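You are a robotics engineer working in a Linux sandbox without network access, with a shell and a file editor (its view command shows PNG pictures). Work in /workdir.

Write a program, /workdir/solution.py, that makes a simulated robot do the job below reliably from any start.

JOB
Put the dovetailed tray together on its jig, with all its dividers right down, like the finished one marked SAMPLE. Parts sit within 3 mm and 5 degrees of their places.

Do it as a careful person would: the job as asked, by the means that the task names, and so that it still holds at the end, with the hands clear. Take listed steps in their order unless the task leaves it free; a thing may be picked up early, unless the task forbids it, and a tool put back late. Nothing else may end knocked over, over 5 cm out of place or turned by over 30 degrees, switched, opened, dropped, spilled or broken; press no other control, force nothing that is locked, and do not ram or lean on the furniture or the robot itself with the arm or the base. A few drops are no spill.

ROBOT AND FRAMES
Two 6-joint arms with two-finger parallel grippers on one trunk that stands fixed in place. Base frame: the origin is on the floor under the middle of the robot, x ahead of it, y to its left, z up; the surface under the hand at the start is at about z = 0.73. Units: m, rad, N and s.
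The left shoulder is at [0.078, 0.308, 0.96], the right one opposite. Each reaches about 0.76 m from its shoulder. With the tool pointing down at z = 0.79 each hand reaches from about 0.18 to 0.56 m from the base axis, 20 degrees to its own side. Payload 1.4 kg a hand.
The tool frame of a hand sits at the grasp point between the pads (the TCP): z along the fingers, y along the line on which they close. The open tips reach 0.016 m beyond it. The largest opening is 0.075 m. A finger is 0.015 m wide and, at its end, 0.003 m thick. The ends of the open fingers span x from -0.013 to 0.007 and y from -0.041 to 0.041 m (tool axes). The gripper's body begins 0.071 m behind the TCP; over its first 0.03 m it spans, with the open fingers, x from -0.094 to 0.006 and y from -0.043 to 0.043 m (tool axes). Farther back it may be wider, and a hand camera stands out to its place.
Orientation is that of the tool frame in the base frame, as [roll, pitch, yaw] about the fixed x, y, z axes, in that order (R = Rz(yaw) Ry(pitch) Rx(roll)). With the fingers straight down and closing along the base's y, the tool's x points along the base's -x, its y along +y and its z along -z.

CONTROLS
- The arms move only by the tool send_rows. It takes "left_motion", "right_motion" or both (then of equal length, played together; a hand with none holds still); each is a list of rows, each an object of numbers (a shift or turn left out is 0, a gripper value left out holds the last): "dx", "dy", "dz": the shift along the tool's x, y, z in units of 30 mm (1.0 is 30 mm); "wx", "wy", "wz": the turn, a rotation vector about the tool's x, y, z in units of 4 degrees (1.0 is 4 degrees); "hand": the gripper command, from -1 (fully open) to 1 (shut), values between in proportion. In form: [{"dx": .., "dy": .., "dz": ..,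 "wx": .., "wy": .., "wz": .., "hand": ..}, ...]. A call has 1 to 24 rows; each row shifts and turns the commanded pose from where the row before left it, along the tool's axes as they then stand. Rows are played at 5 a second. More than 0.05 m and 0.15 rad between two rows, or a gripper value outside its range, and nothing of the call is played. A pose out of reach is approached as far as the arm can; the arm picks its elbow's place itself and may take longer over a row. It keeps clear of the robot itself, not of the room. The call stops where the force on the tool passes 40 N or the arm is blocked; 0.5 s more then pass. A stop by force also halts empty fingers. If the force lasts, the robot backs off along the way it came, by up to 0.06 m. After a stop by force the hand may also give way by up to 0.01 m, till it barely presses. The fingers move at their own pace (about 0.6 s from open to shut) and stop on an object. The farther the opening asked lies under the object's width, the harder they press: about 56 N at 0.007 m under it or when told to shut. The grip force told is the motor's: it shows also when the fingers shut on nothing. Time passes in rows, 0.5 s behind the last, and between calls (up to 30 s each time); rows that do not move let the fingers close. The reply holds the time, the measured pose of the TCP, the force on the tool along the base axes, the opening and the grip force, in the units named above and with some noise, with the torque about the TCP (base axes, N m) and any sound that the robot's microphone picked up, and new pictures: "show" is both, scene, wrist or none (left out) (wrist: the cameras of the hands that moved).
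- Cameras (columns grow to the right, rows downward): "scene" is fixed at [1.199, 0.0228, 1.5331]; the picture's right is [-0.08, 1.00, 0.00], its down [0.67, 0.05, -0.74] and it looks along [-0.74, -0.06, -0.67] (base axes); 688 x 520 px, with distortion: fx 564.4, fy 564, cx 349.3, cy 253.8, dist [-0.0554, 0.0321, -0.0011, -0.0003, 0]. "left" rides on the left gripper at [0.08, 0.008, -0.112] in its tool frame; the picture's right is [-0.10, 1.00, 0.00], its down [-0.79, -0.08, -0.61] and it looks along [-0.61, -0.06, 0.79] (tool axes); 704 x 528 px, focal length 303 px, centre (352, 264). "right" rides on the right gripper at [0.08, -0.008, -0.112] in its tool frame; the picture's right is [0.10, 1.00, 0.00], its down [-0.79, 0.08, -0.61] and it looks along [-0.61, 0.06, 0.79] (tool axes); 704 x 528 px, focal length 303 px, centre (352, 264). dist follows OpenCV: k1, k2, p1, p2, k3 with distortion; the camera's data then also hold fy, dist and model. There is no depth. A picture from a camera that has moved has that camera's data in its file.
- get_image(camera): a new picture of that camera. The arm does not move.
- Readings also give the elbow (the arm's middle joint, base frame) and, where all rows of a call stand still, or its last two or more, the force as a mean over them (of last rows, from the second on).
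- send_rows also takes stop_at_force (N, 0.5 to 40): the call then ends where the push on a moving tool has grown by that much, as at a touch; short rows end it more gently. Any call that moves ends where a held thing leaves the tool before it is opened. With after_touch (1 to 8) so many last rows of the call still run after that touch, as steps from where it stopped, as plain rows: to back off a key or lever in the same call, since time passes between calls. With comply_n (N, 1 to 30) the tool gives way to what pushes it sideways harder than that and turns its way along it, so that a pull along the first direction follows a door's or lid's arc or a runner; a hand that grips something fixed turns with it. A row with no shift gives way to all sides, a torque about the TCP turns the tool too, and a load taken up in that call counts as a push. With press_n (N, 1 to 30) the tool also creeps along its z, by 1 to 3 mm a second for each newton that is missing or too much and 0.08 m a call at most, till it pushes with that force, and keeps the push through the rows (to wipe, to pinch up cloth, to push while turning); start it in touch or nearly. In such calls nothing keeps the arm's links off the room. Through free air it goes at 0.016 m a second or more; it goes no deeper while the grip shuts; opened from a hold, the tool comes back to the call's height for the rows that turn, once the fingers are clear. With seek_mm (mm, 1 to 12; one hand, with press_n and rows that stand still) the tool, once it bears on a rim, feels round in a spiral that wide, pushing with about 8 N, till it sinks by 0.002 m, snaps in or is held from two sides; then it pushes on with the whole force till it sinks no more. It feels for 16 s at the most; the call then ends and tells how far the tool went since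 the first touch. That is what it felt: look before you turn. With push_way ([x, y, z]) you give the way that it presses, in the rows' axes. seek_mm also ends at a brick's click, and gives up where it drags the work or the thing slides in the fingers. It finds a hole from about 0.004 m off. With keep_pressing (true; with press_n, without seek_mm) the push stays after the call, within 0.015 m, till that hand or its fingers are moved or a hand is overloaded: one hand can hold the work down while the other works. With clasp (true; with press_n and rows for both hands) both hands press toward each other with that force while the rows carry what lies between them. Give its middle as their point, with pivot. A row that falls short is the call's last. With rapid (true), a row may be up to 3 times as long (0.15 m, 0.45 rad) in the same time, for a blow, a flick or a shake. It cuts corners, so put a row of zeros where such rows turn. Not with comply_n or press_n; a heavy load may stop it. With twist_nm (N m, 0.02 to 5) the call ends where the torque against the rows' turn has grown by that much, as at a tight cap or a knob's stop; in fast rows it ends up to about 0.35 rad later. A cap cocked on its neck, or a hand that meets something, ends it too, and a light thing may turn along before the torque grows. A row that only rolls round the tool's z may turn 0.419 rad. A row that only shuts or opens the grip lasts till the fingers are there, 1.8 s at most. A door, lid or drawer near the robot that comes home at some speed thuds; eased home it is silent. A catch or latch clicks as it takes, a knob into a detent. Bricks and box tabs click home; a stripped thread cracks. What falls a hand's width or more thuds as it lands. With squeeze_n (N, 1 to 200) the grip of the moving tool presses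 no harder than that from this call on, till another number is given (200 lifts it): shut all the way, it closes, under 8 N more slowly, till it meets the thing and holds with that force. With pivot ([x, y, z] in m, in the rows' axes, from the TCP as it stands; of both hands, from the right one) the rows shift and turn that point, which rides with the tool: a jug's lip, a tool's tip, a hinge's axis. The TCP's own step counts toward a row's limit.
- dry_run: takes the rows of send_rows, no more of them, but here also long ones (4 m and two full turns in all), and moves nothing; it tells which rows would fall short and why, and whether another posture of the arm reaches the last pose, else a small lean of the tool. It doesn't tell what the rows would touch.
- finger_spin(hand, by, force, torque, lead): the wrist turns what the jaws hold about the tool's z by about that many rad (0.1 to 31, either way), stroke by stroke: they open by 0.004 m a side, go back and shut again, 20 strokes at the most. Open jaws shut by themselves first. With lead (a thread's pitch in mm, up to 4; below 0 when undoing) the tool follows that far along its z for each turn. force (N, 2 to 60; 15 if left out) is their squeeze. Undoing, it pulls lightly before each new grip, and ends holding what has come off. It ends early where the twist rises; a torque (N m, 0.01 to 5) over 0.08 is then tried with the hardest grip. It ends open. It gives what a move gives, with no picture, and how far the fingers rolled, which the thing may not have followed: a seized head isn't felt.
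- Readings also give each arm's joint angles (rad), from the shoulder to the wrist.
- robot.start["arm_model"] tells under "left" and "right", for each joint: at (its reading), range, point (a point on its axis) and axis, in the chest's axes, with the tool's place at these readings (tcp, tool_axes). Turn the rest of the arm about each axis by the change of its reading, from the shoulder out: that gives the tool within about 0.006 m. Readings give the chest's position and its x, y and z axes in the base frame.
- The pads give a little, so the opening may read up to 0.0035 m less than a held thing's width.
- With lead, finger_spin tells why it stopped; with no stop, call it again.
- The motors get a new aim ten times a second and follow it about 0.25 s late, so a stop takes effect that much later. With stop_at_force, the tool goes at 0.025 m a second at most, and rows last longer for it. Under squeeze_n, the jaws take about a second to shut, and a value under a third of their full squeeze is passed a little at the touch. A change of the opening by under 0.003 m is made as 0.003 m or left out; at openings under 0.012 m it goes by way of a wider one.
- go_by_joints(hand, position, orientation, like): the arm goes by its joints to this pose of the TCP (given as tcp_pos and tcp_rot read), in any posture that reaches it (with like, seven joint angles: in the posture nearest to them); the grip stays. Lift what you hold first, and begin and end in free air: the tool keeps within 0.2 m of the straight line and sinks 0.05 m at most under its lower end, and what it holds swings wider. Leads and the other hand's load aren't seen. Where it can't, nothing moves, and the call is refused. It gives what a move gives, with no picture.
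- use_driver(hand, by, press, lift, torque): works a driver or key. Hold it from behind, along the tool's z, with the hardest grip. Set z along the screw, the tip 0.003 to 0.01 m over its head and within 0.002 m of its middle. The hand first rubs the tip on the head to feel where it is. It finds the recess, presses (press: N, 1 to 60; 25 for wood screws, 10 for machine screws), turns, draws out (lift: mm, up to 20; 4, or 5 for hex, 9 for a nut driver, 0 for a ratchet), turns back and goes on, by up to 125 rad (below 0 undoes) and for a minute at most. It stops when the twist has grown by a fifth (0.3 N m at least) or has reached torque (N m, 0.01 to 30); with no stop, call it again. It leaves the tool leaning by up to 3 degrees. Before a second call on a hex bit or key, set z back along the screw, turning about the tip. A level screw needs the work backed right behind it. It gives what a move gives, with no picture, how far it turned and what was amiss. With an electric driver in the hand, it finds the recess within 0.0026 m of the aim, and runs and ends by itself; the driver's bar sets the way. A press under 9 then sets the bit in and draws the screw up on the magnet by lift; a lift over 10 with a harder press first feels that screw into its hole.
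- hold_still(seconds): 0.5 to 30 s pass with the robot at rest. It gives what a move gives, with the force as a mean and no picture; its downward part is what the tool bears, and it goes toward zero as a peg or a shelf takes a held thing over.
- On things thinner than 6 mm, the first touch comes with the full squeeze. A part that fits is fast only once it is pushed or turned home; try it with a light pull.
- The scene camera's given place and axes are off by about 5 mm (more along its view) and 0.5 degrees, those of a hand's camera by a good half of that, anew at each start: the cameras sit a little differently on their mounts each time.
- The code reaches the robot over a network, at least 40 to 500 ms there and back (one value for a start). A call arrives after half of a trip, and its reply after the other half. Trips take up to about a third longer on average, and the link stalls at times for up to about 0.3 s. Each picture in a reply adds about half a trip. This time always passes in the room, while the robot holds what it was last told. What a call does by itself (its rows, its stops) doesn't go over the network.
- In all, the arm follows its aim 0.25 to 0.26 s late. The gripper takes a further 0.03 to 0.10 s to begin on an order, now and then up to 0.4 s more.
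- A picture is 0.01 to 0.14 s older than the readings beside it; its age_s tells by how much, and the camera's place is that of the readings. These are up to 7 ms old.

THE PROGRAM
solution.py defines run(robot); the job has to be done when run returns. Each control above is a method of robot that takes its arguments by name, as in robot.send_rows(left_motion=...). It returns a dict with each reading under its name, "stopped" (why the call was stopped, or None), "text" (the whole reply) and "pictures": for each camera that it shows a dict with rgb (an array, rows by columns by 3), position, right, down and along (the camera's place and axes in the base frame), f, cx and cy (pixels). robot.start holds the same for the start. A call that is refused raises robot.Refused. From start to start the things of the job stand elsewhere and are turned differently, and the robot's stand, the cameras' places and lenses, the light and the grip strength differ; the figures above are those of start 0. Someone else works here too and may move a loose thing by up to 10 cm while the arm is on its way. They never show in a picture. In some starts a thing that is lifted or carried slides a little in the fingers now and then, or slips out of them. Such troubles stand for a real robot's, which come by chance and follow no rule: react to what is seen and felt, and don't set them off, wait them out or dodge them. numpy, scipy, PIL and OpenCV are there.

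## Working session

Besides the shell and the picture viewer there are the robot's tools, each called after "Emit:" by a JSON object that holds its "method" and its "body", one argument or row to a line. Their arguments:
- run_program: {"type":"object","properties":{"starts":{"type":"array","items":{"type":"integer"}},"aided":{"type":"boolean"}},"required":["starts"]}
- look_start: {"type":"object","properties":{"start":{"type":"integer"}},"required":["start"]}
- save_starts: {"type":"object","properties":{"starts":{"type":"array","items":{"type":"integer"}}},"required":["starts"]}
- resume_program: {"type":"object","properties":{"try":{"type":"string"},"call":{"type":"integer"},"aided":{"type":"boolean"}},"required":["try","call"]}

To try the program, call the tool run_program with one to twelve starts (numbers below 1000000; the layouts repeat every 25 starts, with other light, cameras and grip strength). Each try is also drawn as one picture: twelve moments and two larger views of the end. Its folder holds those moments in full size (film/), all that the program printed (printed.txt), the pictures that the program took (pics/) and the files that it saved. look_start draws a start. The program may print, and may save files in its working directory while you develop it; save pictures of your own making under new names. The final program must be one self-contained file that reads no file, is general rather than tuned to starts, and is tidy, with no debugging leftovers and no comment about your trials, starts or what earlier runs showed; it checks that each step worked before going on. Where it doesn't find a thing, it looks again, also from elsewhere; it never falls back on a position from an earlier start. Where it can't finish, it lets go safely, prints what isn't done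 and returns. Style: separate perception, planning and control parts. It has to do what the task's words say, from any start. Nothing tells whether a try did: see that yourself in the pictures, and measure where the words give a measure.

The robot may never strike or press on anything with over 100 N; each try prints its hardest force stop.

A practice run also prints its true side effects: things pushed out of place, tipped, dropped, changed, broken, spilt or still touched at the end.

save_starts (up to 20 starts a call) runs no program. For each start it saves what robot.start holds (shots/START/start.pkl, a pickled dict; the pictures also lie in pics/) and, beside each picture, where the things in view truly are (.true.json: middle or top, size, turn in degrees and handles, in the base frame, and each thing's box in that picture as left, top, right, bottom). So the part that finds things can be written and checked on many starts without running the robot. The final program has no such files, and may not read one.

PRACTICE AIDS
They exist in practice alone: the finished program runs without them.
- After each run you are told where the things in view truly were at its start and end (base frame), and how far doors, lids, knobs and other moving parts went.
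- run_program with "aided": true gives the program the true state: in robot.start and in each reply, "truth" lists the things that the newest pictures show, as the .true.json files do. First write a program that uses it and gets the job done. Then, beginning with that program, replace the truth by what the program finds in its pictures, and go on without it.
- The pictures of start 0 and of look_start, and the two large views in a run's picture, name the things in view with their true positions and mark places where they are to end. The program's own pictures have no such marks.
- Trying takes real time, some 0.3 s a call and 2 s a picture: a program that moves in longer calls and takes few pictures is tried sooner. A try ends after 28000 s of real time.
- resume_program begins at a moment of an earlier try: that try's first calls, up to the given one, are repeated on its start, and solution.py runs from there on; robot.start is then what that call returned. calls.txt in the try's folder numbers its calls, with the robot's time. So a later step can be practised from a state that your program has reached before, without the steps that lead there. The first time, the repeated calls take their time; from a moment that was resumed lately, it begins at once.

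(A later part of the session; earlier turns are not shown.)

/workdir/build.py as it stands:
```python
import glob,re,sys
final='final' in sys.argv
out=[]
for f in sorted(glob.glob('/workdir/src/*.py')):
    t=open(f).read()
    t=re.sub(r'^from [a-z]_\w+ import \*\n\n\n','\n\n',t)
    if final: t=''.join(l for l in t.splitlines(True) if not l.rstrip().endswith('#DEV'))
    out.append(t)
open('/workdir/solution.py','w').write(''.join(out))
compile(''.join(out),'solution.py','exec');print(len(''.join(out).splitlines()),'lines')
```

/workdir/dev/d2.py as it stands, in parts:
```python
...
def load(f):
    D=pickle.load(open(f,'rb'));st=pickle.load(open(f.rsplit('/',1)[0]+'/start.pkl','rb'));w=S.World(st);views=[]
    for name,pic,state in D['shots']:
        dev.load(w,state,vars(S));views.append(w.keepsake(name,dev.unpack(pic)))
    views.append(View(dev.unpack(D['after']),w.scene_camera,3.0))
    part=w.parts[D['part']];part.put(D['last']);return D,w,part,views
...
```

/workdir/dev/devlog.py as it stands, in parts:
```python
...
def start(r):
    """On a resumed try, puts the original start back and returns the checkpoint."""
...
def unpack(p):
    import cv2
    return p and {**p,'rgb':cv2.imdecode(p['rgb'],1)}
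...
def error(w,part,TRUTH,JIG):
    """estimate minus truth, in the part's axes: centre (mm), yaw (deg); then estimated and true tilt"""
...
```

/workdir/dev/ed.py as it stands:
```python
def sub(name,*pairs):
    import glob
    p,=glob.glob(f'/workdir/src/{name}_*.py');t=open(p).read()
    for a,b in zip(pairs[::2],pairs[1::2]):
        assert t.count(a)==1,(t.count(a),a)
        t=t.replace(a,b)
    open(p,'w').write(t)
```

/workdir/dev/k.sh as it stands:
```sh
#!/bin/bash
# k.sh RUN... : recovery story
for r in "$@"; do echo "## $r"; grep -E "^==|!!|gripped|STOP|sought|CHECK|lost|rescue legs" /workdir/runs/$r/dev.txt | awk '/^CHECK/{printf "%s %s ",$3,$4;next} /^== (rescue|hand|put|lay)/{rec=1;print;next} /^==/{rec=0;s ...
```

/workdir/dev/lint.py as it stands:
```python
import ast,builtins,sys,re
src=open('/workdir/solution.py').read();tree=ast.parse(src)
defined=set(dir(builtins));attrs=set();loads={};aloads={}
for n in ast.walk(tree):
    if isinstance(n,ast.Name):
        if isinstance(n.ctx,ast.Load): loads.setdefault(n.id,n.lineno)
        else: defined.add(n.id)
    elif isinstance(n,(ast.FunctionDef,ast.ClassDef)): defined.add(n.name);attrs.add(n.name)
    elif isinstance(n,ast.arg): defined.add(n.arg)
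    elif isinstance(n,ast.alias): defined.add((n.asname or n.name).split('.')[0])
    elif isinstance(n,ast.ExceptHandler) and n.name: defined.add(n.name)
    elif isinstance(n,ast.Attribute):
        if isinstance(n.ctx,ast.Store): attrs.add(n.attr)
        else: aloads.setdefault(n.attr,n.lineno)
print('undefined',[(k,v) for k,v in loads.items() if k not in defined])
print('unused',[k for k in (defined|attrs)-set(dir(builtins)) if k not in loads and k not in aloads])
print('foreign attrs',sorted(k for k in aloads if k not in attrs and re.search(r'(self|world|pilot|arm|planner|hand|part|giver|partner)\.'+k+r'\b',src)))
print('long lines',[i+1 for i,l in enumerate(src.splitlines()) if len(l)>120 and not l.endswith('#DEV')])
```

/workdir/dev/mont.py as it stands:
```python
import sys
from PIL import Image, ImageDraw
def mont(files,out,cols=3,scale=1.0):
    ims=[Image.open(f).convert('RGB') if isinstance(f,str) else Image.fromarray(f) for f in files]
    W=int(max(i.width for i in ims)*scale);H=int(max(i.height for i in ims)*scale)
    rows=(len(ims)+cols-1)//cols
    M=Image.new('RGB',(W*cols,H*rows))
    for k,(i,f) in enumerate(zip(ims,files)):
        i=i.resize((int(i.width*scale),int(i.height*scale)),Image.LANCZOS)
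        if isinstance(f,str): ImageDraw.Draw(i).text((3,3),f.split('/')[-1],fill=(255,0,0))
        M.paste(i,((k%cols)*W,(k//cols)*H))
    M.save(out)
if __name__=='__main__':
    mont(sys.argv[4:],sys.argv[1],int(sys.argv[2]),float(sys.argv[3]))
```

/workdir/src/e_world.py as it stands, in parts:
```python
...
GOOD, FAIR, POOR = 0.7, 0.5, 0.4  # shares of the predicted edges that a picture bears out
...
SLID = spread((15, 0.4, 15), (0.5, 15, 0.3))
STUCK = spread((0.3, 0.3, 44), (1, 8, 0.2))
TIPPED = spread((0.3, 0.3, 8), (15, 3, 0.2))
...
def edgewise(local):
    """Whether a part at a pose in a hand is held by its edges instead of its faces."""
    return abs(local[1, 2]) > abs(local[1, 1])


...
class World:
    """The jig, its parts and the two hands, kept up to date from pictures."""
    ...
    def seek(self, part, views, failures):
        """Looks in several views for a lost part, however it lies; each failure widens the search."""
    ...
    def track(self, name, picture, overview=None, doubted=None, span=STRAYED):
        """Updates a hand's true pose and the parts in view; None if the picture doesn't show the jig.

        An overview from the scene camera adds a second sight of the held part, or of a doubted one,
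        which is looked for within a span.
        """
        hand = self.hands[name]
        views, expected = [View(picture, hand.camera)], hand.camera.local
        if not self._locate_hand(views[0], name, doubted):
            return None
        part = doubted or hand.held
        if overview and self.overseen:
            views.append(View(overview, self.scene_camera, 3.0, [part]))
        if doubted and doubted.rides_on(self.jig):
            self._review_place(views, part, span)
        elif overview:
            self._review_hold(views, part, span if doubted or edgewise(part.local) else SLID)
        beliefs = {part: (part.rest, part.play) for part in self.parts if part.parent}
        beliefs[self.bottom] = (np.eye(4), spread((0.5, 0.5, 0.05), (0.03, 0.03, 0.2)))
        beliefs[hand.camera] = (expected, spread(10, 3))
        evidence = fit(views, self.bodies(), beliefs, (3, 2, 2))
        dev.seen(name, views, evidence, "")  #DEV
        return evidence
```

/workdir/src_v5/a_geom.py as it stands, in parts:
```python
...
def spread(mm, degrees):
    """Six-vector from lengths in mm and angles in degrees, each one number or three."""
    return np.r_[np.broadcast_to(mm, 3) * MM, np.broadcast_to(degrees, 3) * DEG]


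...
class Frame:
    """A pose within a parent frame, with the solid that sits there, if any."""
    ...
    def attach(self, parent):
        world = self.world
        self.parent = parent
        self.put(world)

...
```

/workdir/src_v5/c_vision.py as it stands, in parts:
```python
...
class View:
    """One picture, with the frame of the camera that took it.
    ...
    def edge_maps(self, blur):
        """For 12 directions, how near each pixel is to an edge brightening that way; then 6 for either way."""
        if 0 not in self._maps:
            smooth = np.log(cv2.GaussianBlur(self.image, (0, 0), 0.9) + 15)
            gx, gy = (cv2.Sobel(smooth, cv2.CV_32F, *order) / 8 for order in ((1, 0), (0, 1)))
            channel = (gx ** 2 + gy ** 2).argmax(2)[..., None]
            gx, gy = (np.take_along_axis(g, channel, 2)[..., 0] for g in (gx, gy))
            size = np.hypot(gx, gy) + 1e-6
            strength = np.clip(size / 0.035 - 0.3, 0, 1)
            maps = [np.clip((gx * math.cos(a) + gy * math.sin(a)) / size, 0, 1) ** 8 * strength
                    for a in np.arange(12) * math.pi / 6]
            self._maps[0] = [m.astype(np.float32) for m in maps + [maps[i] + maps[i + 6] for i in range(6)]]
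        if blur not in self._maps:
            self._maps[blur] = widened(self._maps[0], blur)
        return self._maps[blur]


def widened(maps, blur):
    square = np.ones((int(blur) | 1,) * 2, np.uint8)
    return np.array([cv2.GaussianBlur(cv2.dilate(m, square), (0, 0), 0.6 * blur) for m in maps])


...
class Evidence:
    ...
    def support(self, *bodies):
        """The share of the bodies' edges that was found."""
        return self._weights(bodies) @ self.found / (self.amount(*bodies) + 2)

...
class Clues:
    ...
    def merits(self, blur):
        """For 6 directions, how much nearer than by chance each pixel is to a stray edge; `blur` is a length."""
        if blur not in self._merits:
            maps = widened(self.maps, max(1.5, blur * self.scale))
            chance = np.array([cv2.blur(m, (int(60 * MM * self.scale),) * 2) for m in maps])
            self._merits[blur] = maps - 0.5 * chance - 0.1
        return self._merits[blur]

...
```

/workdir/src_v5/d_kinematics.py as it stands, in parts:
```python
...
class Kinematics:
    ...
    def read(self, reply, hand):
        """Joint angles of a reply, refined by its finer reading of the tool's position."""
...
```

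Emit:
{"method": "run_program", "body": {
  "starts": [726,727,728,729,731,732,734,738,739,740,742,744],
  "aided": true
}}

```text
start 726: the program ran to its end; ended at 956 s after 667 calls; force stops 0; side effects: none; picture: runs/029_start726/film.png
truly, at the start (base frame, m): tray side middle [0.56, 0.245, 0.78], turned 0.0 degrees; tray side middle [0.56, 0.195, 0.78], turned 0.0 degrees; tray end middle [0.53, -0.411, 0.784], turned -90.0 degrees; tray end middle [0.53, -0.456, 0.784], turned -90.0 degrees; long divider middle [0.56, 0.149, 0.78], turned 0.0 degrees; long divider middle [0.56, 0.105, 0.78], turned 0.0 degrees; short divider middle [0.53, -0.263, 0.78], turned 0.0 degrees; short divider middle [0.53, -0.299, 0.78], turned 0.0 degrees; short divider middle [0.53, -0.335, 0.78], turned 0.0 degrees; short divider middle [0.53, -0.371, 0.78], turned 0.0 degrees
truly, at the end (base frame, m): tray side middle [0.458, -0.095, 0.782], turned -90.0 degrees; tray side middle [0.601, -0.095, 0.782], turned 90.0 degrees; tray end middle [0.529, -0.199, 0.786], turned 90.0 degrees; tray end middle [0.529, 0.009, 0.786], turned -90.0 degrees; long divider middle [0.508, -0.095, 0.782], turned -90.0 degrees; long divider middle [0.551, -0.095, 0.782], turned 90.0 degrees; short divider middle [0.53, -0.035, 0.782], turned 0.0 degrees; short divider middle [0.529, -0.075, 0.782], turned 0.0 degrees; short divider middle [0.529, -0.115, 0.782], turned 0.0 degrees; short divider middle [0.529, -0.155, 0.782], turned 0.0 degrees; tray bottom middle [0.529, -0.095, 0.756], turned -90.0 degrees; dovetail jig board middle [0.56, -0.095, 0.752], turned -90.0 degrees
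Trouble: dev drop
Trouble: dev drop
Trouble: dev drop
The tray is assembled.

start 727: the program ran to its end; ended at 1444 s after 731 calls; force stops 0; side effects: none; picture: runs/029_start727/film.png
truly, at the start (base frame, m): tray side middle [0.56, 0.345, 0.78], turned 0.0 degrees; tray side middle [0.56, 0.295, 0.78], turned 0.0 degrees; tray end middle [0.53, -0.311, 0.784], turned -90.0 degrees; tray end middle [0.53, -0.356, 0.784], turned -90.0 degrees; long divider middle [0.56, 0.249, 0.78], turned 0.0 degrees; long divider middle [0.56, 0.205, 0.78], turned 0.0 degrees; short divider middle [0.53, -0.163, 0.78], turned 0.0 degrees; short divider middle [0.53, -0.199, 0.78], turned 0.0 degrees; short divider middle [0.53, -0.235, 0.78], turned 0.0 degrees; short divider middle [0.53, -0.271, 0.78], turned 0.0 degrees
truly, at the end (base frame, m): tray side middle [0.458, 0.005, 0.782], turned -90.0 degrees; tray side middle [0.601, 0.004, 0.782], turned 90.0 degrees; tray end middle [0.529, -0.1, 0.786], turned 90.0 degrees; tray end middle [0.529, 0.108, 0.786], turned -90.0 degrees; long divider middle [0.551, 0.004, 0.782], turned -90.0 degrees; long divider middle [0.508, 0.005, 0.782], turned -90.0 degrees; short divider middle [0.529, 0.025, 0.782], turned 0.0 degrees; short divider middle [0.53, -0.015, 0.782], turned 0.0 degrees; short divider middle [0.529, -0.055, 0.782], turned 0.0 degrees; short divider middle [0.529, 0.064, 0.782], turned 0.0 degrees
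Trouble: dev drop
Trouble: dev drop
Trouble: dev drop
The tray is assembled.

start 728: the program ran to its end; ended at 1056 s after 650 calls; force stops 0; side effects: none; picture: runs/029_start728/film.png
truly, at the start (base frame, m): tray side middle [0.51, 0.345, 0.78], turned 0.0 degrees; tray side middle [0.51, 0.295, 0.78], turned 0.0 degrees; tray end middle [0.48, -0.311, 0.784], turned -90.0 degrees; tray end middle [0.48, -0.356, 0.784], turned -90.0 degrees; long divider middle [0.51, 0.249, 0.78], turned 0.0 degrees; long divider middle [0.51, 0.205, 0.78], turned 0.0 degrees; short divider middle [0.48, -0.163, 0.78], turned 0.0 degrees; short divider middle [0.48, -0.199, 0.78], turned 0.0 degrees; short divider middle [0.48, -0.235, 0.78], turned 0.0 degrees; short divider middle [0.48, -0.271, 0.78], turned 0.0 degrees
truly, at the end (base frame, m): tray side middle [0.408, 0.004, 0.782], turned -90.0 degrees; tray side middle [0.551, 0.004, 0.782], turned 90.0 degrees; tray end middle [0.479, -0.1, 0.786], turned 90.0 degrees; tray end middle [0.479, 0.108, 0.786], turned -90.0 degrees; long divider middle [0.458, 0.004, 0.782], turned -90.0 degrees; long divider middle [0.501, 0.004, 0.782], turned -90.0 degrees; short divider middle [0.48, 0.064, 0.782], turned 0.0 degrees; short divider middle [0.479, 0.024, 0.782], turned 0.0 degrees; short divider middle [0.48, -0.015, 0.782], turned 0.0 degrees; short divider middle [0.48, -0.056, 0.782], turned 0.0 degrees
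Trouble: dev drop
Trouble: dev drop
Trouble: dev drop
The tray is assembled.

start 729: the program ran to its end; ended at 1143 s after 602 calls; force stops 0; side effects: none; picture: runs/029_start729/film.png
truly, at the start (base frame, m): tray side middle [0.56, 0.295, 0.78], turned 0.0 degrees; tray side middle [0.56, 0.245, 0.78], turned 0.0 degrees; tray end middle [0.53, -0.361, 0.784], turned -90.0 degrees; tray end middle [0.53, -0.406, 0.784], turned -90.0 degrees; long divider middle [0.56, 0.199, 0.78], turned 0.0 degrees; long divider middle [0.56, 0.155, 0.78], turned 0.0 degrees; short divider middle [0.53, -0.213, 0.78], turned 0.0 degrees; short divider middle [0.53, -0.249, 0.78], turned 0.0 degrees; short divider middle [0.53, -0.285, 0.78], turned 0.0 degrees; short divider middle [0.53, -0.321, 0.78], turned 0.0 degrees
truly, at the end (base frame, m): tray side middle [0.459, -0.045, 0.782], turned -90.0 degrees; tray side middle [0.601, -0.045, 0.782], turned 90.0 degrees; tray end middle [0.529, -0.149, 0.786], turned 90.0 degrees; tray end middle [0.529, 0.059, 0.786], turned -90.0 degrees; long divider middle [0.508, -0.045, 0.782], turned -90.0 degrees; long divider middle [0.551, -0.045, 0.782], turned -90.0 degrees; short divider middle [0.53, 0.015, 0.782], turned 0.0 degrees; short divider middle [0.529, -0.026, 0.782], turned 0.0 degrees; short divider middle [0.53, -0.065, 0.782], turned 0.0 degrees; short divider middle [0.53, -0.105, 0.782], turned 0.0 degrees
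Trouble: dev drop
Trouble: dev drop
Trouble: dev drop
The tray is assembled.

start 731: the program ran to its end; ended at 911 s after 610 calls; force stops 0; side effects: none; picture: runs/029_start731/film.png
truly, at the start (base frame, m): tray side middle [0.51, 0.395, 0.78], turned 0.0 degrees; tray side middle [0.51, 0.345, 0.78], turned 0.0 degrees; tray end middle [0.48, -0.261, 0.784], turned -90.0 degrees; tray end middle [0.48, -0.306, 0.784], turned -90.0 degrees; long divider middle [0.51, 0.299, 0.78], turned 0.0 degrees; long divider middle [0.51, 0.255, 0.78], turned 0.0 degrees; short divider middle [0.48, -0.113, 0.78], turned 0.0 degrees; short divider middle [0.48, -0.149, 0.78], turned 0.0 degrees; short divider middle [0.48, -0.185, 0.78], turned 0.0 degrees; short divider middle [0.48, -0.221, 0.78], turned 0.0 degrees
truly, at the end (base frame, m): tray side middle [0.408, 0.055, 0.782], turned -90.0 degrees; tray side middle [0.551, 0.055, 0.782], turned 90.0 degrees; tray end middle [0.48, -0.049, 0.786], turned 90.0 degrees; tray end middle [0.48, 0.159, 0.786], turned -90.0 degrees; long divider middle [0.458, 0.055, 0.782], turned -90.0 degrees; long divider middle [0.501, 0.055, 0.782], turned -90.0 degrees; short divider middle [0.48, 0.075, 0.782], turned 180.0 degrees; short divider middle [0.48, 0.035, 0.782], turned 0.0 degrees; short divider middle [0.479, -0.005, 0.782], turned 0.0 degrees; short divider middle [0.479, 0.115, 0.782], turned 0.0 degrees; tray bottom middle [0.48, 0.055, 0.756], turned -90.0 degrees
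Trouble: dev drop
Trouble: dev drop
The tray is assembled.

start 732: the program ran to its end; ended at 1415 s after 761 calls; force stops 0; side effects: none; picture: runs/029_start732/film.png
truly, at the start (base frame, m): tray side middle [0.56, 0.295, 0.78], turned 0.0 degrees; tray side middle [0.56, 0.245, 0.78], turned 0.0 degrees; tray end middle [0.53, -0.361, 0.784], turned -90.0 degrees; tray end middle [0.53, -0.406, 0.784], turned -90.0 degrees; long divider middle [0.56, 0.199, 0.78], turned 0.0 degrees; long divider middle [0.56, 0.155, 0.78], turned 0.0 degrees; short divider middle [0.53, -0.213, 0.78], turned 0.0 degrees; short divider middle [0.53, -0.249, 0.78], turned 0.0 degrees; short divider middle [0.53, -0.285, 0.78], turned 0.0 degrees; short divider middle [0.53, -0.321, 0.78], turned 0.0 degrees
truly, at the end (base frame, m): tray side middle [0.458, -0.046, 0.782], turned -90.0 degrees; tray side middle [0.601, -0.046, 0.782], turned 90.0 degrees; tray end middle [0.53, -0.15, 0.786], turned 90.0 degrees; tray end middle [0.529, 0.058, 0.786], turned -90.0 degrees; long divider middle [0.508, -0.046, 0.782], turned -90.0 degrees; long divider middle [0.551, -0.046, 0.782], turned 90.0 degrees; short divider middle [0.529, 0.014, 0.782], turned 0.0 degrees; short divider middle [0.529, -0.026, 0.782], turned 0.0 degrees; short divider middle [0.529, -0.066, 0.782], turned 0.0 degrees; short divider middle [0.529, -0.106, 0.782], turned 0.0 degrees
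Trouble: dev drop
Trouble: stopped in row 9 (left hand): the held thing left the tool; the commanded pose is now the measured one
Trouble: dev drop
Trouble: the fingers missed the part
Trouble: stopped in row 10 (left hand): the held thing left the tool; the commanded pose is now the measured one
Trouble: dev drop
The tray is assembled.

start 734: the program did not end by itself; ended at 802 s after 461 calls; force stops 0; side effects: none; picture: runs/029_start734/film.png
truly, at the start (base frame, m): tray side middle [0.56, 0.395, 0.78], turned 0.0 degrees; tray side middle [0.56, 0.345, 0.78], turned 0.0 degrees; tray end middle [0.53, -0.261, 0.784], turned -90.0 degrees; tray end middle [0.53, -0.306, 0.784], turned -90.0 degrees; long divider middle [0.56, 0.299, 0.78], turned 0.0 degrees; long divider middle [0.56, 0.255, 0.78], turned 0.0 degrees; short divider middle [0.53, -0.113, 0.78], turned 0.0 degrees; short divider middle [0.53, -0.149, 0.78], turned 0.0 degrees; short divider middle [0.53, -0.185, 0.78], turned 0.0 degrees; short divider middle [0.53, -0.221, 0.78], turned 0.0 degrees
truly, at the end (base frame, m): tray side middle [0.459, 0.056, 0.782], turned -90.0 degrees; tray side middle [0.601, 0.056, 0.782], turned 90.0 degrees; tray end middle [0.529, -0.048, 0.786], turned 90.0 degrees; tray end middle [0.53, 0.16, 0.786], turned -90.0 degrees; long divider middle [0.367, 0.162, 0.774], turned -3.0 degrees; long divider middle [0.551, 0.055, 0.782], turned -90.0 degrees; short divider middle [0.53, -0.113, 0.78], turned 0.0 degrees; short divider middle [0.53, -0.149, 0.78], turned 0.0 degrees; short divider middle [0.53, -0.185, 0.78], turned 0.0 degrees; short divider middle [0.53, -0.221, 0.78], turned 0.0 degrees; tray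 bottom middle [0.53, 0.055, 0.756], turned -90.0 degrees; dovetail jig board middle [0.56, 0.055, 0.752], turned -90.0 degrees
Trouble: dev drop
Trouble: a long divider isn't where it should be
Trouble: the fingers missed the part
Trouble: a long divider isn't where it should be
Trouble: a long divider isn't where it should be
Trouble: stopped in row 10 (left hand): the held thing left the tool; the commanded pose is now the measured one

start 738: the program ran to its end; ended at 1277 s after 731 calls; force stops 0; side effects: none; picture: runs/029_start738/film.png
truly, at the start (base frame, m): tray side middle [0.51, 0.395, 0.78], turned 0.0 degrees; tray side middle [0.51, 0.345, 0.78], turned 0.0 degrees; tray end middle [0.48, -0.261, 0.784], turned -90.0 degrees; tray end middle [0.48, -0.306, 0.784], turned -90.0 degrees; long divider middle [0.51, 0.299, 0.78], turned 0.0 degrees; long divider middle [0.51, 0.255, 0.78], turned 0.0 degrees; short divider middle [0.48, -0.113, 0.78], turned 0.0 degrees; short divider middle [0.48, -0.149, 0.78], turned 0.0 degrees; short divider middle [0.48, -0.185, 0.78], turned 0.0 degrees; short divider middle [0.48, -0.221, 0.78], turned 0.0 degrees; tray bottom middle [0.48, 0.055, 0.756], turned -90.0 degrees; dovetail jig board middle [0.51, 0.055, 0.752], turned -90.0 degrees
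truly, at the end (base frame, m): tray side middle [0.408, 0.055, 0.782], turned -90.0 degrees; tray side middle [0.551, 0.055, 0.782], turned 90.0 degrees; tray end middle [0.479, -0.049, 0.786], turned 90.0 degrees; tray end middle [0.479, 0.159, 0.786], turned -90.0 degrees; long divider middle [0.458, 0.055, 0.782], turned 90.0 degrees; long divider middle [0.501, 0.055, 0.782], turned -90.0 degrees; short divider middle [0.479, 0.075, 0.782], turned 0.0 degrees; short divider middle [0.479, 0.115, 0.782], turned 0.0 degrees; short divider middle [0.479, 0.035, 0.782], turned 0.0 degrees; short divider middle [0.48, -0.006, 0.782], turned 0.0 degrees; tray bottom middle [0.48, 0.055, 0.756], turned -90.0 degrees; dovetail jig board middle [0.51, 0.055, 0.752], turned -90.0 degrees
Trouble: dev drop
Trouble: dev drop
Trouble: dev drop
The tray is assembled.

start 739: the program ran to its end; ended at 1136 s after 770 calls; force stops 0; side effects: none; picture: runs/029_start739/film.png
truly, at the start (base frame, m): tray side middle [0.56, 0.445, 0.78], turned 0.0 degrees; tray side middle [0.56, 0.395, 0.78], turned 0.0 degrees; tray end middle [0.53, -0.211, 0.784], turned -90.0 degrees; tray end middle [0.53, -0.256, 0.784], turned -90.0 degrees; long divider middle [0.56, 0.349, 0.78], turned 0.0 degrees; long divider middle [0.56, 0.305, 0.78], turned 0.0 degrees; short divider middle [0.53, -0.063, 0.78], turned 0.0 degrees; short divider middle [0.53, -0.099, 0.78], turned 0.0 degrees; short divider middle [0.53, -0.135, 0.78], turned 0.0 degrees; short divider middle [0.53, -0.171, 0.78], turned 0.0 degrees; tray bottom middle [0.53, 0.105, 0.756], turned -90.0 degrees; dovetail jig board middle [0.56, 0.105, 0.752], turned -90.0 degrees
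truly, at the end (base frame, m): tray side middle [0.458, 0.105, 0.782], turned -90.0 degrees; tray side middle [0.6, 0.104, 0.782], turned 90.0 degrees; tray end middle [0.529, 0.001, 0.786], turned 90.0 degrees; tray end middle [0.529, 0.209, 0.786], turned -90.0 degrees; long divider middle [0.508, 0.105, 0.782], turned -90.0 degrees; long divider middle [0.551, 0.105, 0.782], turned -90.0 degrees; short divider middle [0.529, 0.165, 0.782], turned 0.0 degrees; short divider middle [0.529, 0.125, 0.782], turned 0.0 degrees; short divider middle [0.529, 0.085, 0.782], turned 0.0 degrees; short divider middle [0.529, 0.045, 0.782], turned 0.0 degrees; tray bottom middle [0.529, 0.105, 0.756], turned -90.0 degrees; dovetail jig board middle [0.56, 0.105, 0.752], turned -90.0 degrees
Trouble: dev drop
Trouble: dev drop
Trouble: dev drop
The tray is assembled.

start 740: the program ran to its end; ended at 1543 s after 865 calls; force stops 0; side effects: none; picture: runs/029_start740/film.png
truly, at the start (base frame, m): tray side middle [0.51, 0.345, 0.78], turned 0.0 degrees; tray side middle [0.51, 0.295, 0.78], turned 0.0 degrees; tray end middle [0.48, -0.311, 0.784], turned -90.0 degrees; tray end middle [0.48, -0.356, 0.784], turned -90.0 degrees; long divider middle [0.51, 0.249, 0.78], turned 0.0 degrees; long divider middle [0.51, 0.205, 0.78], turned 0.0 degrees; short divider middle [0.48, -0.163, 0.78], turned 0.0 degrees; short divider middle [0.48, -0.199, 0.78], turned 0.0 degrees; short divider middle [0.48, -0.235, 0.78], turned 0.0 degrees; short divider middle [0.48, -0.271, 0.78], turned 0.0 degrees; tray bottom middle [0.48, 0.005, 0.756], turned -90.0 degrees; dovetail jig board middle [0.51, 0.005, 0.752], turned -90.0 degrees
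truly, at the end (base frame, m): tray side middle [0.408, 0.005, 0.782], turned -90.0 degrees; tray side middle [0.55, 0.005, 0.782], turned 90.0 degrees; tray end middle [0.479, -0.099, 0.786], turned 90.0 degrees; tray end middle [0.479, 0.109, 0.786], turned -90.0 degrees; long divider middle [0.457, 0.005, 0.782], turned -90.0 degrees; long divider middle [0.501, 0.005, 0.782], turned -90.0 degrees; short divider middle [0.479, 0.065, 0.782], turned 0.0 degrees; short divider middle [0.479, 0.025, 0.782], turned 0.0 degrees; short divider middle [0.479, -0.015, 0.782], turned 0.0 degrees; short divider middle [0.479, -0.055, 0.782], turned 0.0 degrees
Trouble: dev drop
Trouble: dev drop
Trouble: dev drop
The tray is assembled.

start 742: the program ran to its end; ended at 1164 s after 652 calls; force stops 0; side effects: none; picture: runs/029_start742/film.png
truly, at the start (base frame, m): tray side middle [0.56, 0.345, 0.78], turned 0.0 degrees; tray side middle [0.56, 0.295, 0.78], turned 0.0 degrees; tray end middle [0.53, -0.311, 0.784], turned -90.0 degrees; tray end middle [0.53, -0.356, 0.784], turned -90.0 degrees; long divider middle [0.56, 0.249, 0.78], turned 0.0 degrees; long divider middle [0.56, 0.205, 0.78], turned 0.0 degrees; short divider middle [0.53, -0.163, 0.78], turned 0.0 degrees; short divider middle [0.53, -0.199, 0.78], turned 0.0 degrees; short divider middle [0.53, -0.235, 0.78], turned 0.0 degrees; short divider middle [0.53, -0.271, 0.78], turned 0.0 degrees
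truly, at the end (base frame, m): tray side middle [0.458, 0.006, 0.782], turned -90.0 degrees; tray side middle [0.601, 0.005, 0.782], turned 90.0 degrees; tray end middle [0.529, -0.099, 0.786], turned 90.0 degrees; tray end middle [0.529, 0.109, 0.786], turned -90.0 degrees; long divider middle [0.507, 0.006, 0.782], turned -90.0 degrees; long divider middle [0.55, 0.005, 0.782], turned -90.0 degrees; short divider middle [0.529, 0.025, 0.782], turned 0.0 degrees; short divider middle [0.529, -0.014, 0.782], turned 0.0 degrees; short divider middle [0.529, -0.054, 0.782], turned 0.0 degrees; short divider middle [0.529, 0.065, 0.782], turned 0.0 degrees
Trouble: dev drop
Trouble: dev drop
Trouble: dev drop
The tray is assembled.

start 744: the program ran to its end; ended at 1753 s after 857 calls; force stops 0; side effects: none; picture: runs/029_start744/film.png
truly, at the start (base frame, m): tray side middle [0.51, 0.395, 0.78], turned 0.0 degrees; tray side middle [0.51, 0.345, 0.78], turned 0.0 degrees; tray end middle [0.48, -0.261, 0.784], turned -90.0 degrees; tray end middle [0.48, -0.306, 0.784], turned -90.0 degrees; long divider middle [0.51, 0.299, 0.78], turned 0.0 degrees; long divider middle [0.51, 0.255, 0.78], turned 0.0 degrees; short divider middle [0.48, -0.113, 0.78], turned 0.0 degrees; short divider middle [0.48, -0.149, 0.78], turned 0.0 degrees; short divider middle [0.48, -0.185, 0.78], turned 0.0 degrees; short divider middle [0.48, -0.221, 0.78], turned 0.0 degrees
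truly, at the end (base frame, m): tray side middle [0.409, 0.055, 0.782], turned -90.0 degrees; tray side middle [0.552, 0.055, 0.782], turned 90.0 degrees; tray end middle [0.48, -0.049, 0.786], turned 90.0 degrees; tray end middle [0.48, 0.159, 0.786], turned -90.0 degrees; long divider middle [0.459, 0.055, 0.782], turned -90.0 degrees; long divider middle [0.502, 0.055, 0.782], turned -90.0 degrees; short divider middle [0.48, 0.075, 0.782], turned 0.0 degrees; short divider middle [0.48, 0.035, 0.782], turned 0.0 degrees; short divider middle [0.48, -0.005, 0.782], turned 0.0 degrees; short divider middle [0.48, 0.115, 0.782], turned 180.0 degrees; tray bottom middle [0.48, 0.055, 0.756], turned -90.0 degrees
Trouble: dev drop
Trouble: dev drop
Trouble: a pose is out of reach
Trouble: dev drop
The tray is assembled.
```

```bash
cd /workdir; ls -la --time-style=full-iso runs/029_start734 | head -20; tail -5 runs/029_start734/calls.txt; tail -12 runs/029_start734/dev.txt | cut -c1-170; dev/k.sh 029_start734 | tail -42 | cut -c1-160; cat runs/029_start734/printed.txt | tail -5
```

```text
total 5404
drwxr-xr-x  5 agent agent    4096 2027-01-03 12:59:05.988730753 +0000 .
drwxr-xr-x 95 agent agent    4096 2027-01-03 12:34:17.856667986 +0000 ..
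-rw-r--r--  1 agent agent   10020 1970-01-01 00:00:00.000000000 +0000 calls.txt
-rw-r--r--  1 agent agent   17227 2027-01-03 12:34:55.952857393 +0000 ck_0.pkl
-rw-r--r--  1 agent agent   45848 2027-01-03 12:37:50.645889943 +0000 ck_1.pkl
-rw-r--r--  1 agent agent   61417 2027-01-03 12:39:36.728853570 +0000 ck_2.pkl
-rw-r--r--  1 agent agent   92553 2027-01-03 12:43:07.891987295 +0000 ck_3.pkl
-rw-r--r--  1 agent agent  118493 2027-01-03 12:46:21.153609577 +0000 ck_4.pkl
-rw-r--r--  1 agent agent  134069 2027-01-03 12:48:22.352367085 +0000 ck_5.pkl
drwxr-xr-x  2 agent agent    4096 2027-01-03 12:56:15.648723568 +0000 dbg
-rw-r--r--  1 agent agent   50633 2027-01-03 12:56:28.492724110 +0000 dev.txt
drwxr-xr-x  2 agent agent    4096 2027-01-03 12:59:04.200730678 +0000 film
-rw-r--r--  1 agent agent 1502942 1970-01-01 00:00:00.000000000 +0000 film.png
drwxr-xr-x  2 agent agent   20480 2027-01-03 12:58:43.500729805 +0000 pics
-rw-r--r--  1 agent agent     315 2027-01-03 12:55:03.339545773 +0000 printed.txt
-rw-r--r--  1 agent agent  126285 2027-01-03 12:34:17.655272911 +0000 solution.py
-rw-r--r--  1 agent agent 3309631 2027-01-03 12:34:19.740150572 +0000 start.pkl
457 790.4 s get_image
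458 796.4 s send_rows
459 797.7 s send_rows
460 801.9 s send_rows
461 802.2 s get_image
    first ['-29/0.19', '-46/0.24', '-60/0.19', '-63/0.18', '-64/0.20', '-65/0.17', '-72/0.15', '-73/0.15', '-74/0.12', '-76/0.13', '-77/0.14', '-77/0.16', '-77/0.11', '-7
    flips ['-17/0.20', '-16/0.20', '-32/0.20', '-26/0.19', '-49/0.21', '-50/0.21', '-48/0.22', '-49/0.21', '-72/0.16', '-68/0.17', '-59/0.20', '-66/0.17', '-72/0.14', '-7
  !! seek long divider -15.9/0.20 lead 10 [-4.2 92.2 4.8 -9.0 -9.9 139.0]
  pic 127 sought ERR [33.6 81.6 -163.3 3.7 90.7 91.0]
  follow left n=6 miss [-0 -4 6 3 7 5] F [-3.9, -4.0, -0.8] mid [-5 4 0 -6 -1 -5] half [6 25 15 15 9 12]
  follow right n=26 miss [-0 15 -27 2 -6 4] F [-2.8, -6.5, -0.4] mid [-2 -3 2 2 4 1] half [8 23 12 12 10 10]
  pic 128 t=790 0.75/977 surprise [0.4 0.8 0.3 0.0 -0.1 -0.1]
  follow right n=26 miss [3 -2 0 13 7 6] F [6.9, -0.8, 0.5] mid [-3 -2 2 -5 -0 -4] half [9 23 12 10 12 11]
  follow left n=16 miss [-10 -5 8 -11 -8 -11] F [5.0, 1.8, 0.6] mid [2 6 -3 0 4 2] half [8 24 14 13 10 13]
  pic 129 t=802 0.85/527 surprise [0.2 0.1 -0.3 0.0 -0.1 -0.1]
    plank scores [28.7 27.6 25.6 25.  21.6 21.6 21.  20.6 20.  19.8 19.1 18.9 18.2 17.9
 17.8 17.8]
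## 029_start734
t=30.9 real=37 == set down left cost 1.1
== far side right cost 7.4
t=128.4 real=212 == near side left cost 0.1
t=190.6 real=318 == set down right cost 1.7
== right end right cost 0.3
t=300.1 real=529 == set down right cost 1.5
== left end left cost 0.0
t=411.5 real=723 == far long divider left cost 1.8
t=468.9 real=844 == near long divider left cost 0.2
STOPPED 0 19 dev drop
  !! trouble dev drop
  !! seek long divider 253.8/0.93 lead 54 [-32.0 8.9 -43.3 26.4 -122.8 121.1]
  pic 100 sought ERR [-0.2 0.2 0.1 -0.3 92.4 92.0]
    rescue legs tried 4
== rescue long divider left cost 2.7 [86.3 -12.0 20.0 -89.5 -11.0 11.0] 0.06 [-10.6 28.5 43.8 -54.1 -83.0 62.6]
  gripped 38.6 54.6
== hand over right cost 0.6 [2.9 -0.0 26.3 -178.7 0.0 21.9] [428.7 43.0 932.0 -20.5 -76.4 132.3]
  !! trouble a long divider isn't where it should be
== hand over right cost 0.6 [-3.0 0.0 26.6 0.0 173.0 0.0] [428.7 42.5 932.1 -20.5 -76.4 132.3]
  !! moved [7.0 -34.7 6.1 -15.3 3.3 5.8]
  gripped 0.0 40.0
  !! trouble the fingers missed the part
== hand over right cost 0.9 [2.5 -0.0 25.3 -171.7 0.0 54.1] [407.0 40.5 933.3 -58.1 69.5 -143.2]
  !! trouble a long divider isn't where it should be
== hand over right cost 1.1 [-39.0 0.0 27.0 0.0 180.0 0.0] [428.7 42.6 932.1 -20.5 -76.4 132.3]
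  !! trouble a long divider isn't where it should be
STOPPED 0 15 stopped in row 10 (left hand): the held thing left the tool; the commanded pose is now the measured one
  !! trouble stopped in row 10 (left hand): the held thing left the tool; the commanded pose is now the measured one
  !! seek long divider -15.9/0.20 lead 10 [-4.2 92.2 4.8 -9.0 -9.9 139.0]
  pic 127 sought ERR [33.6 81.6 -163.3 3.7 90.7 91.0]
Trouble: a long divider isn't where it should be
Trouble: the fingers missed the part
Trouble: a long divider isn't where it should be
Trouble: a long divider isn't where it should be
Trouble: stopped in row 10 (left hand): the held thing left the tool; the commanded pose is now the measured one
```

```bash
cd /workdir/dev; cat > m1.py <<'E'
from d2 import *
import resource
rss=lambda:resource.getrusage(0).ru_maxrss//1024
def loadseek(f):
    D=pickle.load(open(f,'rb'));st=pickle.load(open(f.split('/dbg')[0]+'/start.pkl','rb'));w=S.World(st);dev.load(w,D['state'],vars(S));p=w.parts[D['part']]
    sh=[s.shape for s in w.hands['left'].solids]
    views=[View(dict(rgb=cv2.imdecode(j,1),f=f[0],fy=f[1],cx=c[0]+.5,cy=c[1]+.5),Frame(cam),sp,foreground=[Frame(x[0],None,s) for x,s in zip(fg,sh)]) for j,f,c,cam,sp,fg in D['views']]
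    dev.TRUTH,dev.JIG=D['truth'],D['jig'];return D,w,p,views
if __name__=='__main__':
    print('base',rss())
    for f in sys.argv[1:]:
        D,w,p,views=loadseek('/workdir/runs/'+f);p.attach(None);t=time.time();say=dev.say;dev.say=lambda *a:say(*a) if 'seek' in a[0] or 'sought' in a[0] else None
        w.seek(p,views,(len(views)-3)//2);print(len(views),'views',rss(),f'{time.time()-t:.0f}s')
E
python m1.py 029_start734/dbg/seek_100.pk 026_start615/dbg/seek_012.pk; python v.py 029_start734 3 0.6 107 108 109 109s 110s 127; grep -A9 -m1 "== hand over" ../runs/029_start734/dev.txt | cut -c1-190;  grep -B4 -m1 "== hand over" ../runs/029_start734/dev.txt | cut -c1-190
```

```text
base 89
  !! seek long divider 252.9/0.93 lead 56 [0.0 0.0 -0.0 -0.0 -0.0 -0.0]
  pic 1 sought ERR [-0.2 0.2 0.1 -0.3 92.4 92.0]
3 views 388 6s
== hand over right cost 0.6 [2.9 -0.0 26.3 -178.7 0.0 21.9] [428.7 43.0 932.0 -20.5 -76.4 132.3]
  follow left n=13 miss [1 2 -7 14 4 -2] F [6.8, -1.8, 1.1] mid [-0 6 -10 3 -3 3] half [9 25 15 8 9 14]
    hold 18.4/0.43 other 18.3/0.43 [-0.5 0.1 -0.1 -0.1 -0.1 0.2]
  pic 109 t=577 0.70/819 surprise [-0.3 -2.0 -0.1 -0.1 -0.1 -0.4] part 0.45/132 [3.2 0.5 -4.5 -3.5 -3.0 -3.5] ERR [0.5 -31.6 -6.9 10.6 63.3 60.0]
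  follow right n=20 miss [-2 8 -12 14 1 0] F [6.4, 1.9, 0.1] mid [2 -0 -6 -6 -0 1] half [8 26 16 13 11 11]
  pic 110 t=583 0.82/1317 surprise [2.2 4.8 -0.1 -0.1 -0.2 0.1] part 0.26/94 [2.0 0.3 -4.2 -2.3 -0.8 -3.4] ERR [-0.5 -33.5 -5.8 8.6 62.1 60.0]
    hold 2.3/0.31 other -4.3/0.27 [0.0 -0.5 -0.0 -0.9 0.2 0.2]
  pic 111 t=583 0.83/1321 surprise [-0.1 0.6 -0.0 -0.1 -0.1 -0.0] part 0.33/127 [1.7 0.1 -6.0 -2.3 -1.7 -3.2] ERR [-1.4 -33.7 -7.7 10.6 62.1 60.0]
  follow right n=6 miss [8 4 -1 -20 8 -2] F [4.6, 3.8, 0.2] mid [2 -0 -6 -6 -0 1] half [8 26 16 13 11 11]
  follow right n=20 miss [10 -2 10 -15 -1 8] F [-5.8, 3.9, -1.0] mid [-4 1 -11 3 1 -4] half [9 26 17 15 12 12]
  gripped 38.6 54.6
  follow left n=9 miss [1 4 -17 11 0 1] F [-0.2, 0.0, -3.5] mid [-0 7 -13 12 -0 2] half [9 25 14 7 8 14]
    hold 11.4/0.41 other 10.5/0.40 [-0.2 0.2 0.3 0.2 0.2 0.0]
  pic 108 t=571 0.85/641 surprise [0.6 -0.0 -0.2 0.2 0.1 0.0] part 0.41/99 [1.7 1.5 -0.2 -0.4 -0.5 -3.0] ERR [0.4 -31.5 -1.6 -0.7 92.6 92.0]
== hand over right cost 0.6 [2.9 -0.0 26.3 -178.7 0.0 21.9] [428.7 43.0 932.0 -20.5 -76.4 132.3]Traceback (most recent call last):
  File "/workdir/dev/m1.py", line 13, in <module>
    w.seek(p,views,(len(views)-3)//2);print(len(views),'views',rss(),f'{time.time()-t:.0f}s')
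    ~~~~~~^^^^^^^^^^^^^^^^^^^^^^^^^^^
  File "/workdir/solution.py", line 1152, in seek
    dev.say(f"  !! seek {part.kind.name} {merit:.1f}/{support:.2f} lead {lead:.0f}", dev.vec(offset(last, place)))  #DEV
    ~~~~~~~^^^^^^^^^^^^^^^^^^^^^^^^^^^^^^^^^^^^^^^^^^^^^^^^^^^^^^^^^^^^^^^^^^^^^^^^^^^^^^^^^^^^^^^^^^^^^^^^^^^^^^^
  File "/workdir/dev/m1.py", line 12, in <lambda>
    D,w,p,views=loadseek('/workdir/runs/'+f);p.attach(None);t=time.time();say=dev.say;dev.say=lambda *a:say(*a) if 'seek' in a[0] or 'sought' in a[0] else None
                                                                                                        ~~~^^^^
  File "/workdir/dev/m1.py", line 12, in <lambda>
    D,w,p,views=loadseek('/workdir/runs/'+f);p.attach(None);t=time.time();say=dev.say;dev.say=lambda *a:say(*a) if 'seek' in a[0] or 'sought' in a[0] else None
                                                                                                        ~~~^^^^
  File "/workdir/dev/m1.py", line 12, in <lambda>
    D,w,p,views=loadseek('/workdir/runs/'+f);p.attach(None);t=time.time();say=dev.say;dev.say=lambda *a:say(*a) if 'seek' in a[0] or 'sought' in a[0] else None
                                                                                                        ~~~^^^^
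  [Previous line repeated 995 more times]
RecursionError: maximum recursion depth exceeded
Traceback (most recent call last):
  File "/workdir/dev/v.py", line 17, in <module>
    ims.append(render(pickle.load(open(f,'rb')),k,s,f[-7:-4]))
               ~~~~~~^^^^^^^^^^^^^^^^^^^^^^^^^^^^^^^^^^^^^^^^
  File "/workdir/dev/v.py", line 5, in render
    j,uv,found=D['views'][k];im=cv2.imdecode(D['picture']['rgb'] if j is None else j,1)
               ~~~~~~~~~~^^^
IndexError: list index out of range
```

View /workdir/pics/a.png

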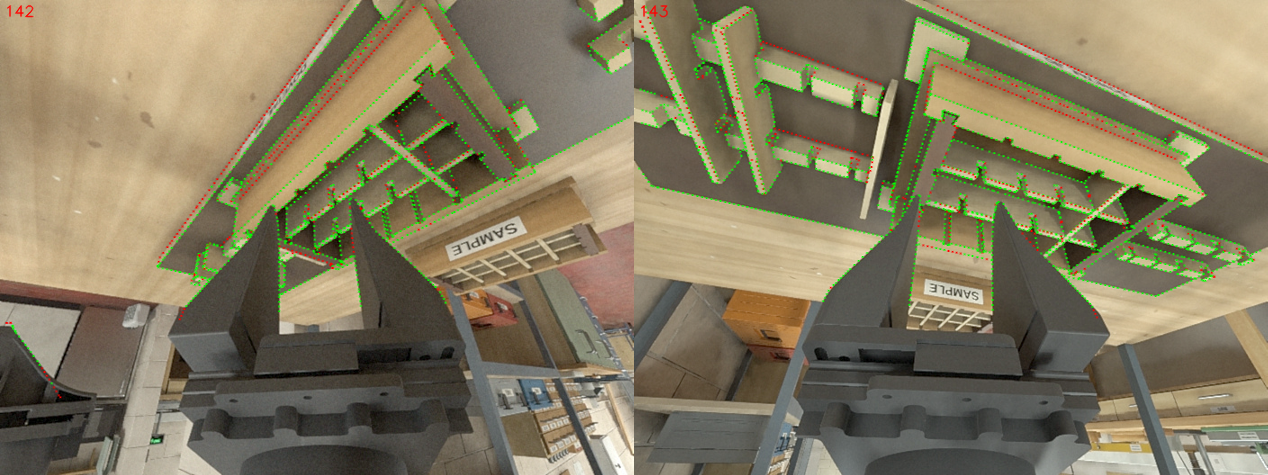

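```bash
cd /workdir/dev; python - <<'E'
from ed import sub
sub('c','''            strength = np.clip(size / 0.035 - 0.3, 0, 1)
            maps = [np.clip((gx * math.cos(a) + gy * math.sin(a)) / size, 0, 1) ** 8 * strength
                    for a in np.arange(12) * math.pi / 6]
            self._maps[0] = [m.astype(np.float32) for m in maps + [maps[i] + maps[i + 6] for i in range(6)]]
''','''            strength = 255 * np.clip(size / 0.035 - 0.3, 0, 1)
            maps = [(np.clip((gx * math.cos(a) + gy * math.sin(a)) / size, 0, 1) ** 8 * strength).astype(np.uint8)
                    for a in np.arange(12) * math.pi / 6]
            self._maps[0] = maps + [maps[i] + maps[i + 6] for i in range(6)]
''','''how near each pixel is to an edge brightening that way; then 6 for either way.''','''how near (0 to 255) each pixel is to an edge brightening that way; then 6 for either.''',
'''            maps = widened(self.maps, max(1.5, blur * self.scale))
''','''            maps = widened(self.maps, max(1.5, blur * self.scale)).astype(np.float32) / 255
''','''self._merits[blur] = maps - 0.5 * chance - 0.1''','''self._merits = {blur: maps - 0.5 * chance - 0.1}''')
sub('e','''STUCK = spread(''','''SWUNG = spread((10, 3, 15), (10, 35, 6))
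STUCK = spread(''','''span if doubted or edgewise(part.local) else SLID)''','''SWUNG if edgewise(part.local) else span if doubted else SLID)''')
s=open('m1.py').read()
s=s.replace("say=dev.say;dev.say=","dev.say=").replace("    print('base'","    say=dev.say;print('base'")
open('m1.py','w').write(s)
E
cd ..; python build.py; python dev/lint.py | tail -1; cd dev; python m1.py 029_start734/dbg/seek_100.pk 029_start734/dbg/seek_127.pk 026_start615/dbg/seek_012.pk; cat rp.py
```

```text
2444 lines
long lines []
base 89
  !! seek long divider 254.5/0.93 lead 55 [0.0 0.0 -0.0 0.0 -0.0 -0.0]
  pic 1 sought ERR [-0.2 0.2 0.1 -0.3 92.4 92.0]
3 views 253 6s
  !! seek long divider -22.8/0.19 lead 0 [-2.0 5.1 36.9 -179.0 -0.3 -0.1]
  pic 2 sought ERR [31.7 -84.0 168.0 3.6 88.6 91.0]
3 views 259 6s
  !! seek end 58.4/0.58 lead 18 [-8.7 99.1 46.1 0.9 -180.0 2.2]
  pic 3 sought ERR [-82.2 478.9 153.3 -0.2 21.4 0.0]
7 views 348 10s
"""rp.py RUNGLOB [n...] : replays doubted looks with old and new code"""
import sys,pickle,glob,numpy as np
sys.path.insert(0,'/workdir/dev');sys.path.insert(0,'/workdir')
import solution as N,old_sol as O,devlog as dev
for run in sorted(glob.glob('/workdir/runs/'+sys.argv[1])):
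    st=pickle.load(open(run+'/start.pkl','rb'))
    for f in sorted(glob.glob(run+'/dbg/*.pkl')):
        if sys.argv[2:] and str(int(f[-7:-4])) not in sys.argv[2:]: continue
        D=pickle.load(open(f,'rb'))
        if D.get('doubted') is None: continue
        out=[]
        for S in (O,N):
            w=S.World(st);dev.load(w,D['state'],vars(S));p=w.parts[D['doubted']]
            span=S.STRAYED if p.play is not S.IN_SEAT else S.TIPPED if p.kind is S.SIDE else S.STUCK
            ev=w.track(D['name'],dev.unpack(D['picture']),dev.unpack(D['overview']),p,span)
            e=dev.error(w,p,D['truth'],D['jig'])
            out.append('lost' if not ev else f"{ev.support(*w.resting()):.2f} {ev.support(p):.2f} "+('' if e is None else dev.vec(e,[1]*6)))
        if out[0]!=out[1] or sys.argv[2:]: print(run[-12:],f[-7:-4],p.kind.name,' | '.join(out),flush=True)
```

```bash
cd /workdir/dev; python - <<'E'
from ed import sub
sub('e','support > max(FAIR, GOOD - 0.1 * failures) and','support > GOOD - 0.05 * failures and')
E
cd ..; python build.py; cd dev; cat > h5.py <<'E'
from d2 import *
dev.ON=False
for run in sorted(glob.glob('/workdir/runs/'+sys.argv[1])):
    st=pickle.load(open(run+'/start.pkl','rb'))
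    for f in sorted(glob.glob(run+'/dbg/*.pkl')):
        D=pickle.load(open(f,'rb'))
        if not D.get('overview') or D['doubted'] is not None: continue
        w=S.World(st);dev.load(w,D['state'],vars(S));p=w.hands[D['name']].held
        if not edgewise(p.local): continue
        ev=w.track(D['name'],dev.unpack(D['picture']),dev.unpack(D['overview']));e=dev.error(w,p,D['truth'],D['jig'])
        print(run[-3:],f[-7:-4],p.kind.name[:5],f"{ev.support(p):.2f}" if ev else None,dev.vec(e[:3],[1]*3),end=' | ',flush=True)
E
python h5.py '029*'; echo; cd ..; dev/k.sh 029_start744 | grep -B4 -A3 "out of reach" | cut -c1-150; dev/k.sh 029_start732 | grep -B4 -A9 "missed" | cut -c1-150; grep -c "!! press" runs/029*/dev.txt | cut -c15- | tr '\n' ' '
```

```text
2444 lines
726 044 side 0.87 [0.3 0.2 0.1] | 726 045 side 0.74 [-0.0 -0.2 0.1] | 727 099 end 0.72 [0.0 -0.5 -0.4] | 727 100 end 0.86 [-0.2 -0.1 -0.0] | 728 081 end 0.85 [0.2 0.3 0.3] | 728 082 end 0.83 [-0.7 1.0 -0.0] | 732 141 long  0.91 [-0.0 0.0 -0.4] | 732 142 long  0.83 [-0.5 0.1 -0.2] | 734 108 long  0.82 [2.0 -0.8 -0.1] | 734 109 long  0.72 [-0.0 0.1 0.5] | 734 112 long  0.64 [-0.3 0.0 0.4] | 734 119 long  0.30 [5.1 -62.8 -14.1] | 734 122 long  0.17 [-2.1 -68.0 -9.2] | 738 160 long  0.65 [0.0 -0.7 0.5] | 738 161 long  0.77 [-0.1 -0.4 -0.2] | 739 039 side 0.71 [0.3 -0.0 -0.2] | 739 040 side 0.75 [0.0 -0.1 0.4] | 739 157 long  0.42 [-2.7 0.8 -1.2] | 739 158 long  0.73 [-0.8 0.1 0.2] | 740 028 side 0.89 [-0.5 -0.6 0.1] | 740 029 side 0.84 [0.0 -0.6 -0.2] | 740 114 end 0.90 [-0.2 -0.0 0.1] | 740 115 end 0.94 [-0.2 -0.0 0.1] | 740 217 short 0.90 [-0.0 0.5 -0.3] | 740 218 short 0.89 [-1.4 -0.2 0.2] | 742 078 end 0.89 [-0.5 -0.1 0.3] | 742 079 end 0.78 [-0.2 0.1 1.3] | 742 167 short 0.84 [0.2 0.1 0.3] | 742 168 short 0.86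 [0.1 0.2 -0.1] | 744 072 end 0.87 [-0.2 -0.2 0.6] | 744 073 end 0.86 [-0.2 0.4 -0.0] | 744 094 side 0.87 [-0.6 0.3 -0.6] | 744 095 side 0.74 [-0.8 -0.3 -1.2] | 744 096 side 0.76 [-0.9 -0.9 -0.7] | 744 210 short 0.84 [0.0 0.2 0.4] | 744 211 short 0.63 [0.6 0.5 -1.0] | 
    rescue legs tried 15
== rescue side right cost 3.9 [45.8 -12.2 24.0 -89.5 -11.0 11.0] 0.068 [-66.2 4.0 18.5 -69.1 69.9 -69.7]
  gripped 47.0 50.8
== hand over left cost 1.2 [-2.5 0.0 33.3 0.0 145.0 0.0] [409.6 22.7 921.2 -27.2 15.7 -58.6]
  !! trouble a pose is out of reach
== hand over left cost 1.6 [-38.5 0.0 33.3 0.0 145.0 0.0] [409.6 22.7 921.2 -27.2 15.7 -58.6]
  gripped 13.4 51.1
== put back left cost [30.0 290.0 10.0 0.0 0.0 0.0]
  pic 113 sought ERR [-0.3 0.3 -0.3 0.2 90.5 90.0]
    rescue legs tried 2
== rescue long divider left cost 2.8 [-82.5 13.0 20.0 -0.0 127.3 -127.3] 0.06 [37.9 183.6 3.6 89.9 1.0 0.9]
  gripped 0.0 44.6
  !! trouble the fingers missed the part
    rescue legs tried 2
== rescue long divider left cost 4.9 [-9.3 12.0 20.0 -27.8 111.6 -111.6] 0.05 [39.1 183.3 2.6 90.0 -0.8 -0.4]
  gripped 38.6 57.7
STOPPED 0 12 stopped in row 10 (left hand): the held thing left the tool; the commanded pose is now the measured one
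  !! trouble stopped in row 10 (left hand): the held thing left the tool; the commanded pose is now the measured one
  !! seek long divider 198.0/0.92 lead 66 [-13.9 -71.9 1.7 0.4 0.2 -0.7]
  pic 132 sought ERR [-0.3 0.3 -0.5 0.2 90.4 90.0]
    rescue legs tried 1
== rescue long divider left cost 3.4 [-49.3 10.2 20.0 -27.8 111.6 -111.6] 0.05 [27.7 180.7 3.4 89.8 -0.6 -0.7]
726/dev.txt:0 727/dev.txt:0 728/dev.txt:0 729/dev.txt:0 731/dev.txt:0 732/dev.txt:0 734/dev.txt:0 738/dev.txt:0 739/dev.txt:0 740/dev.txt:0 742/dev.txt:0 744/dev.txt:0 
```

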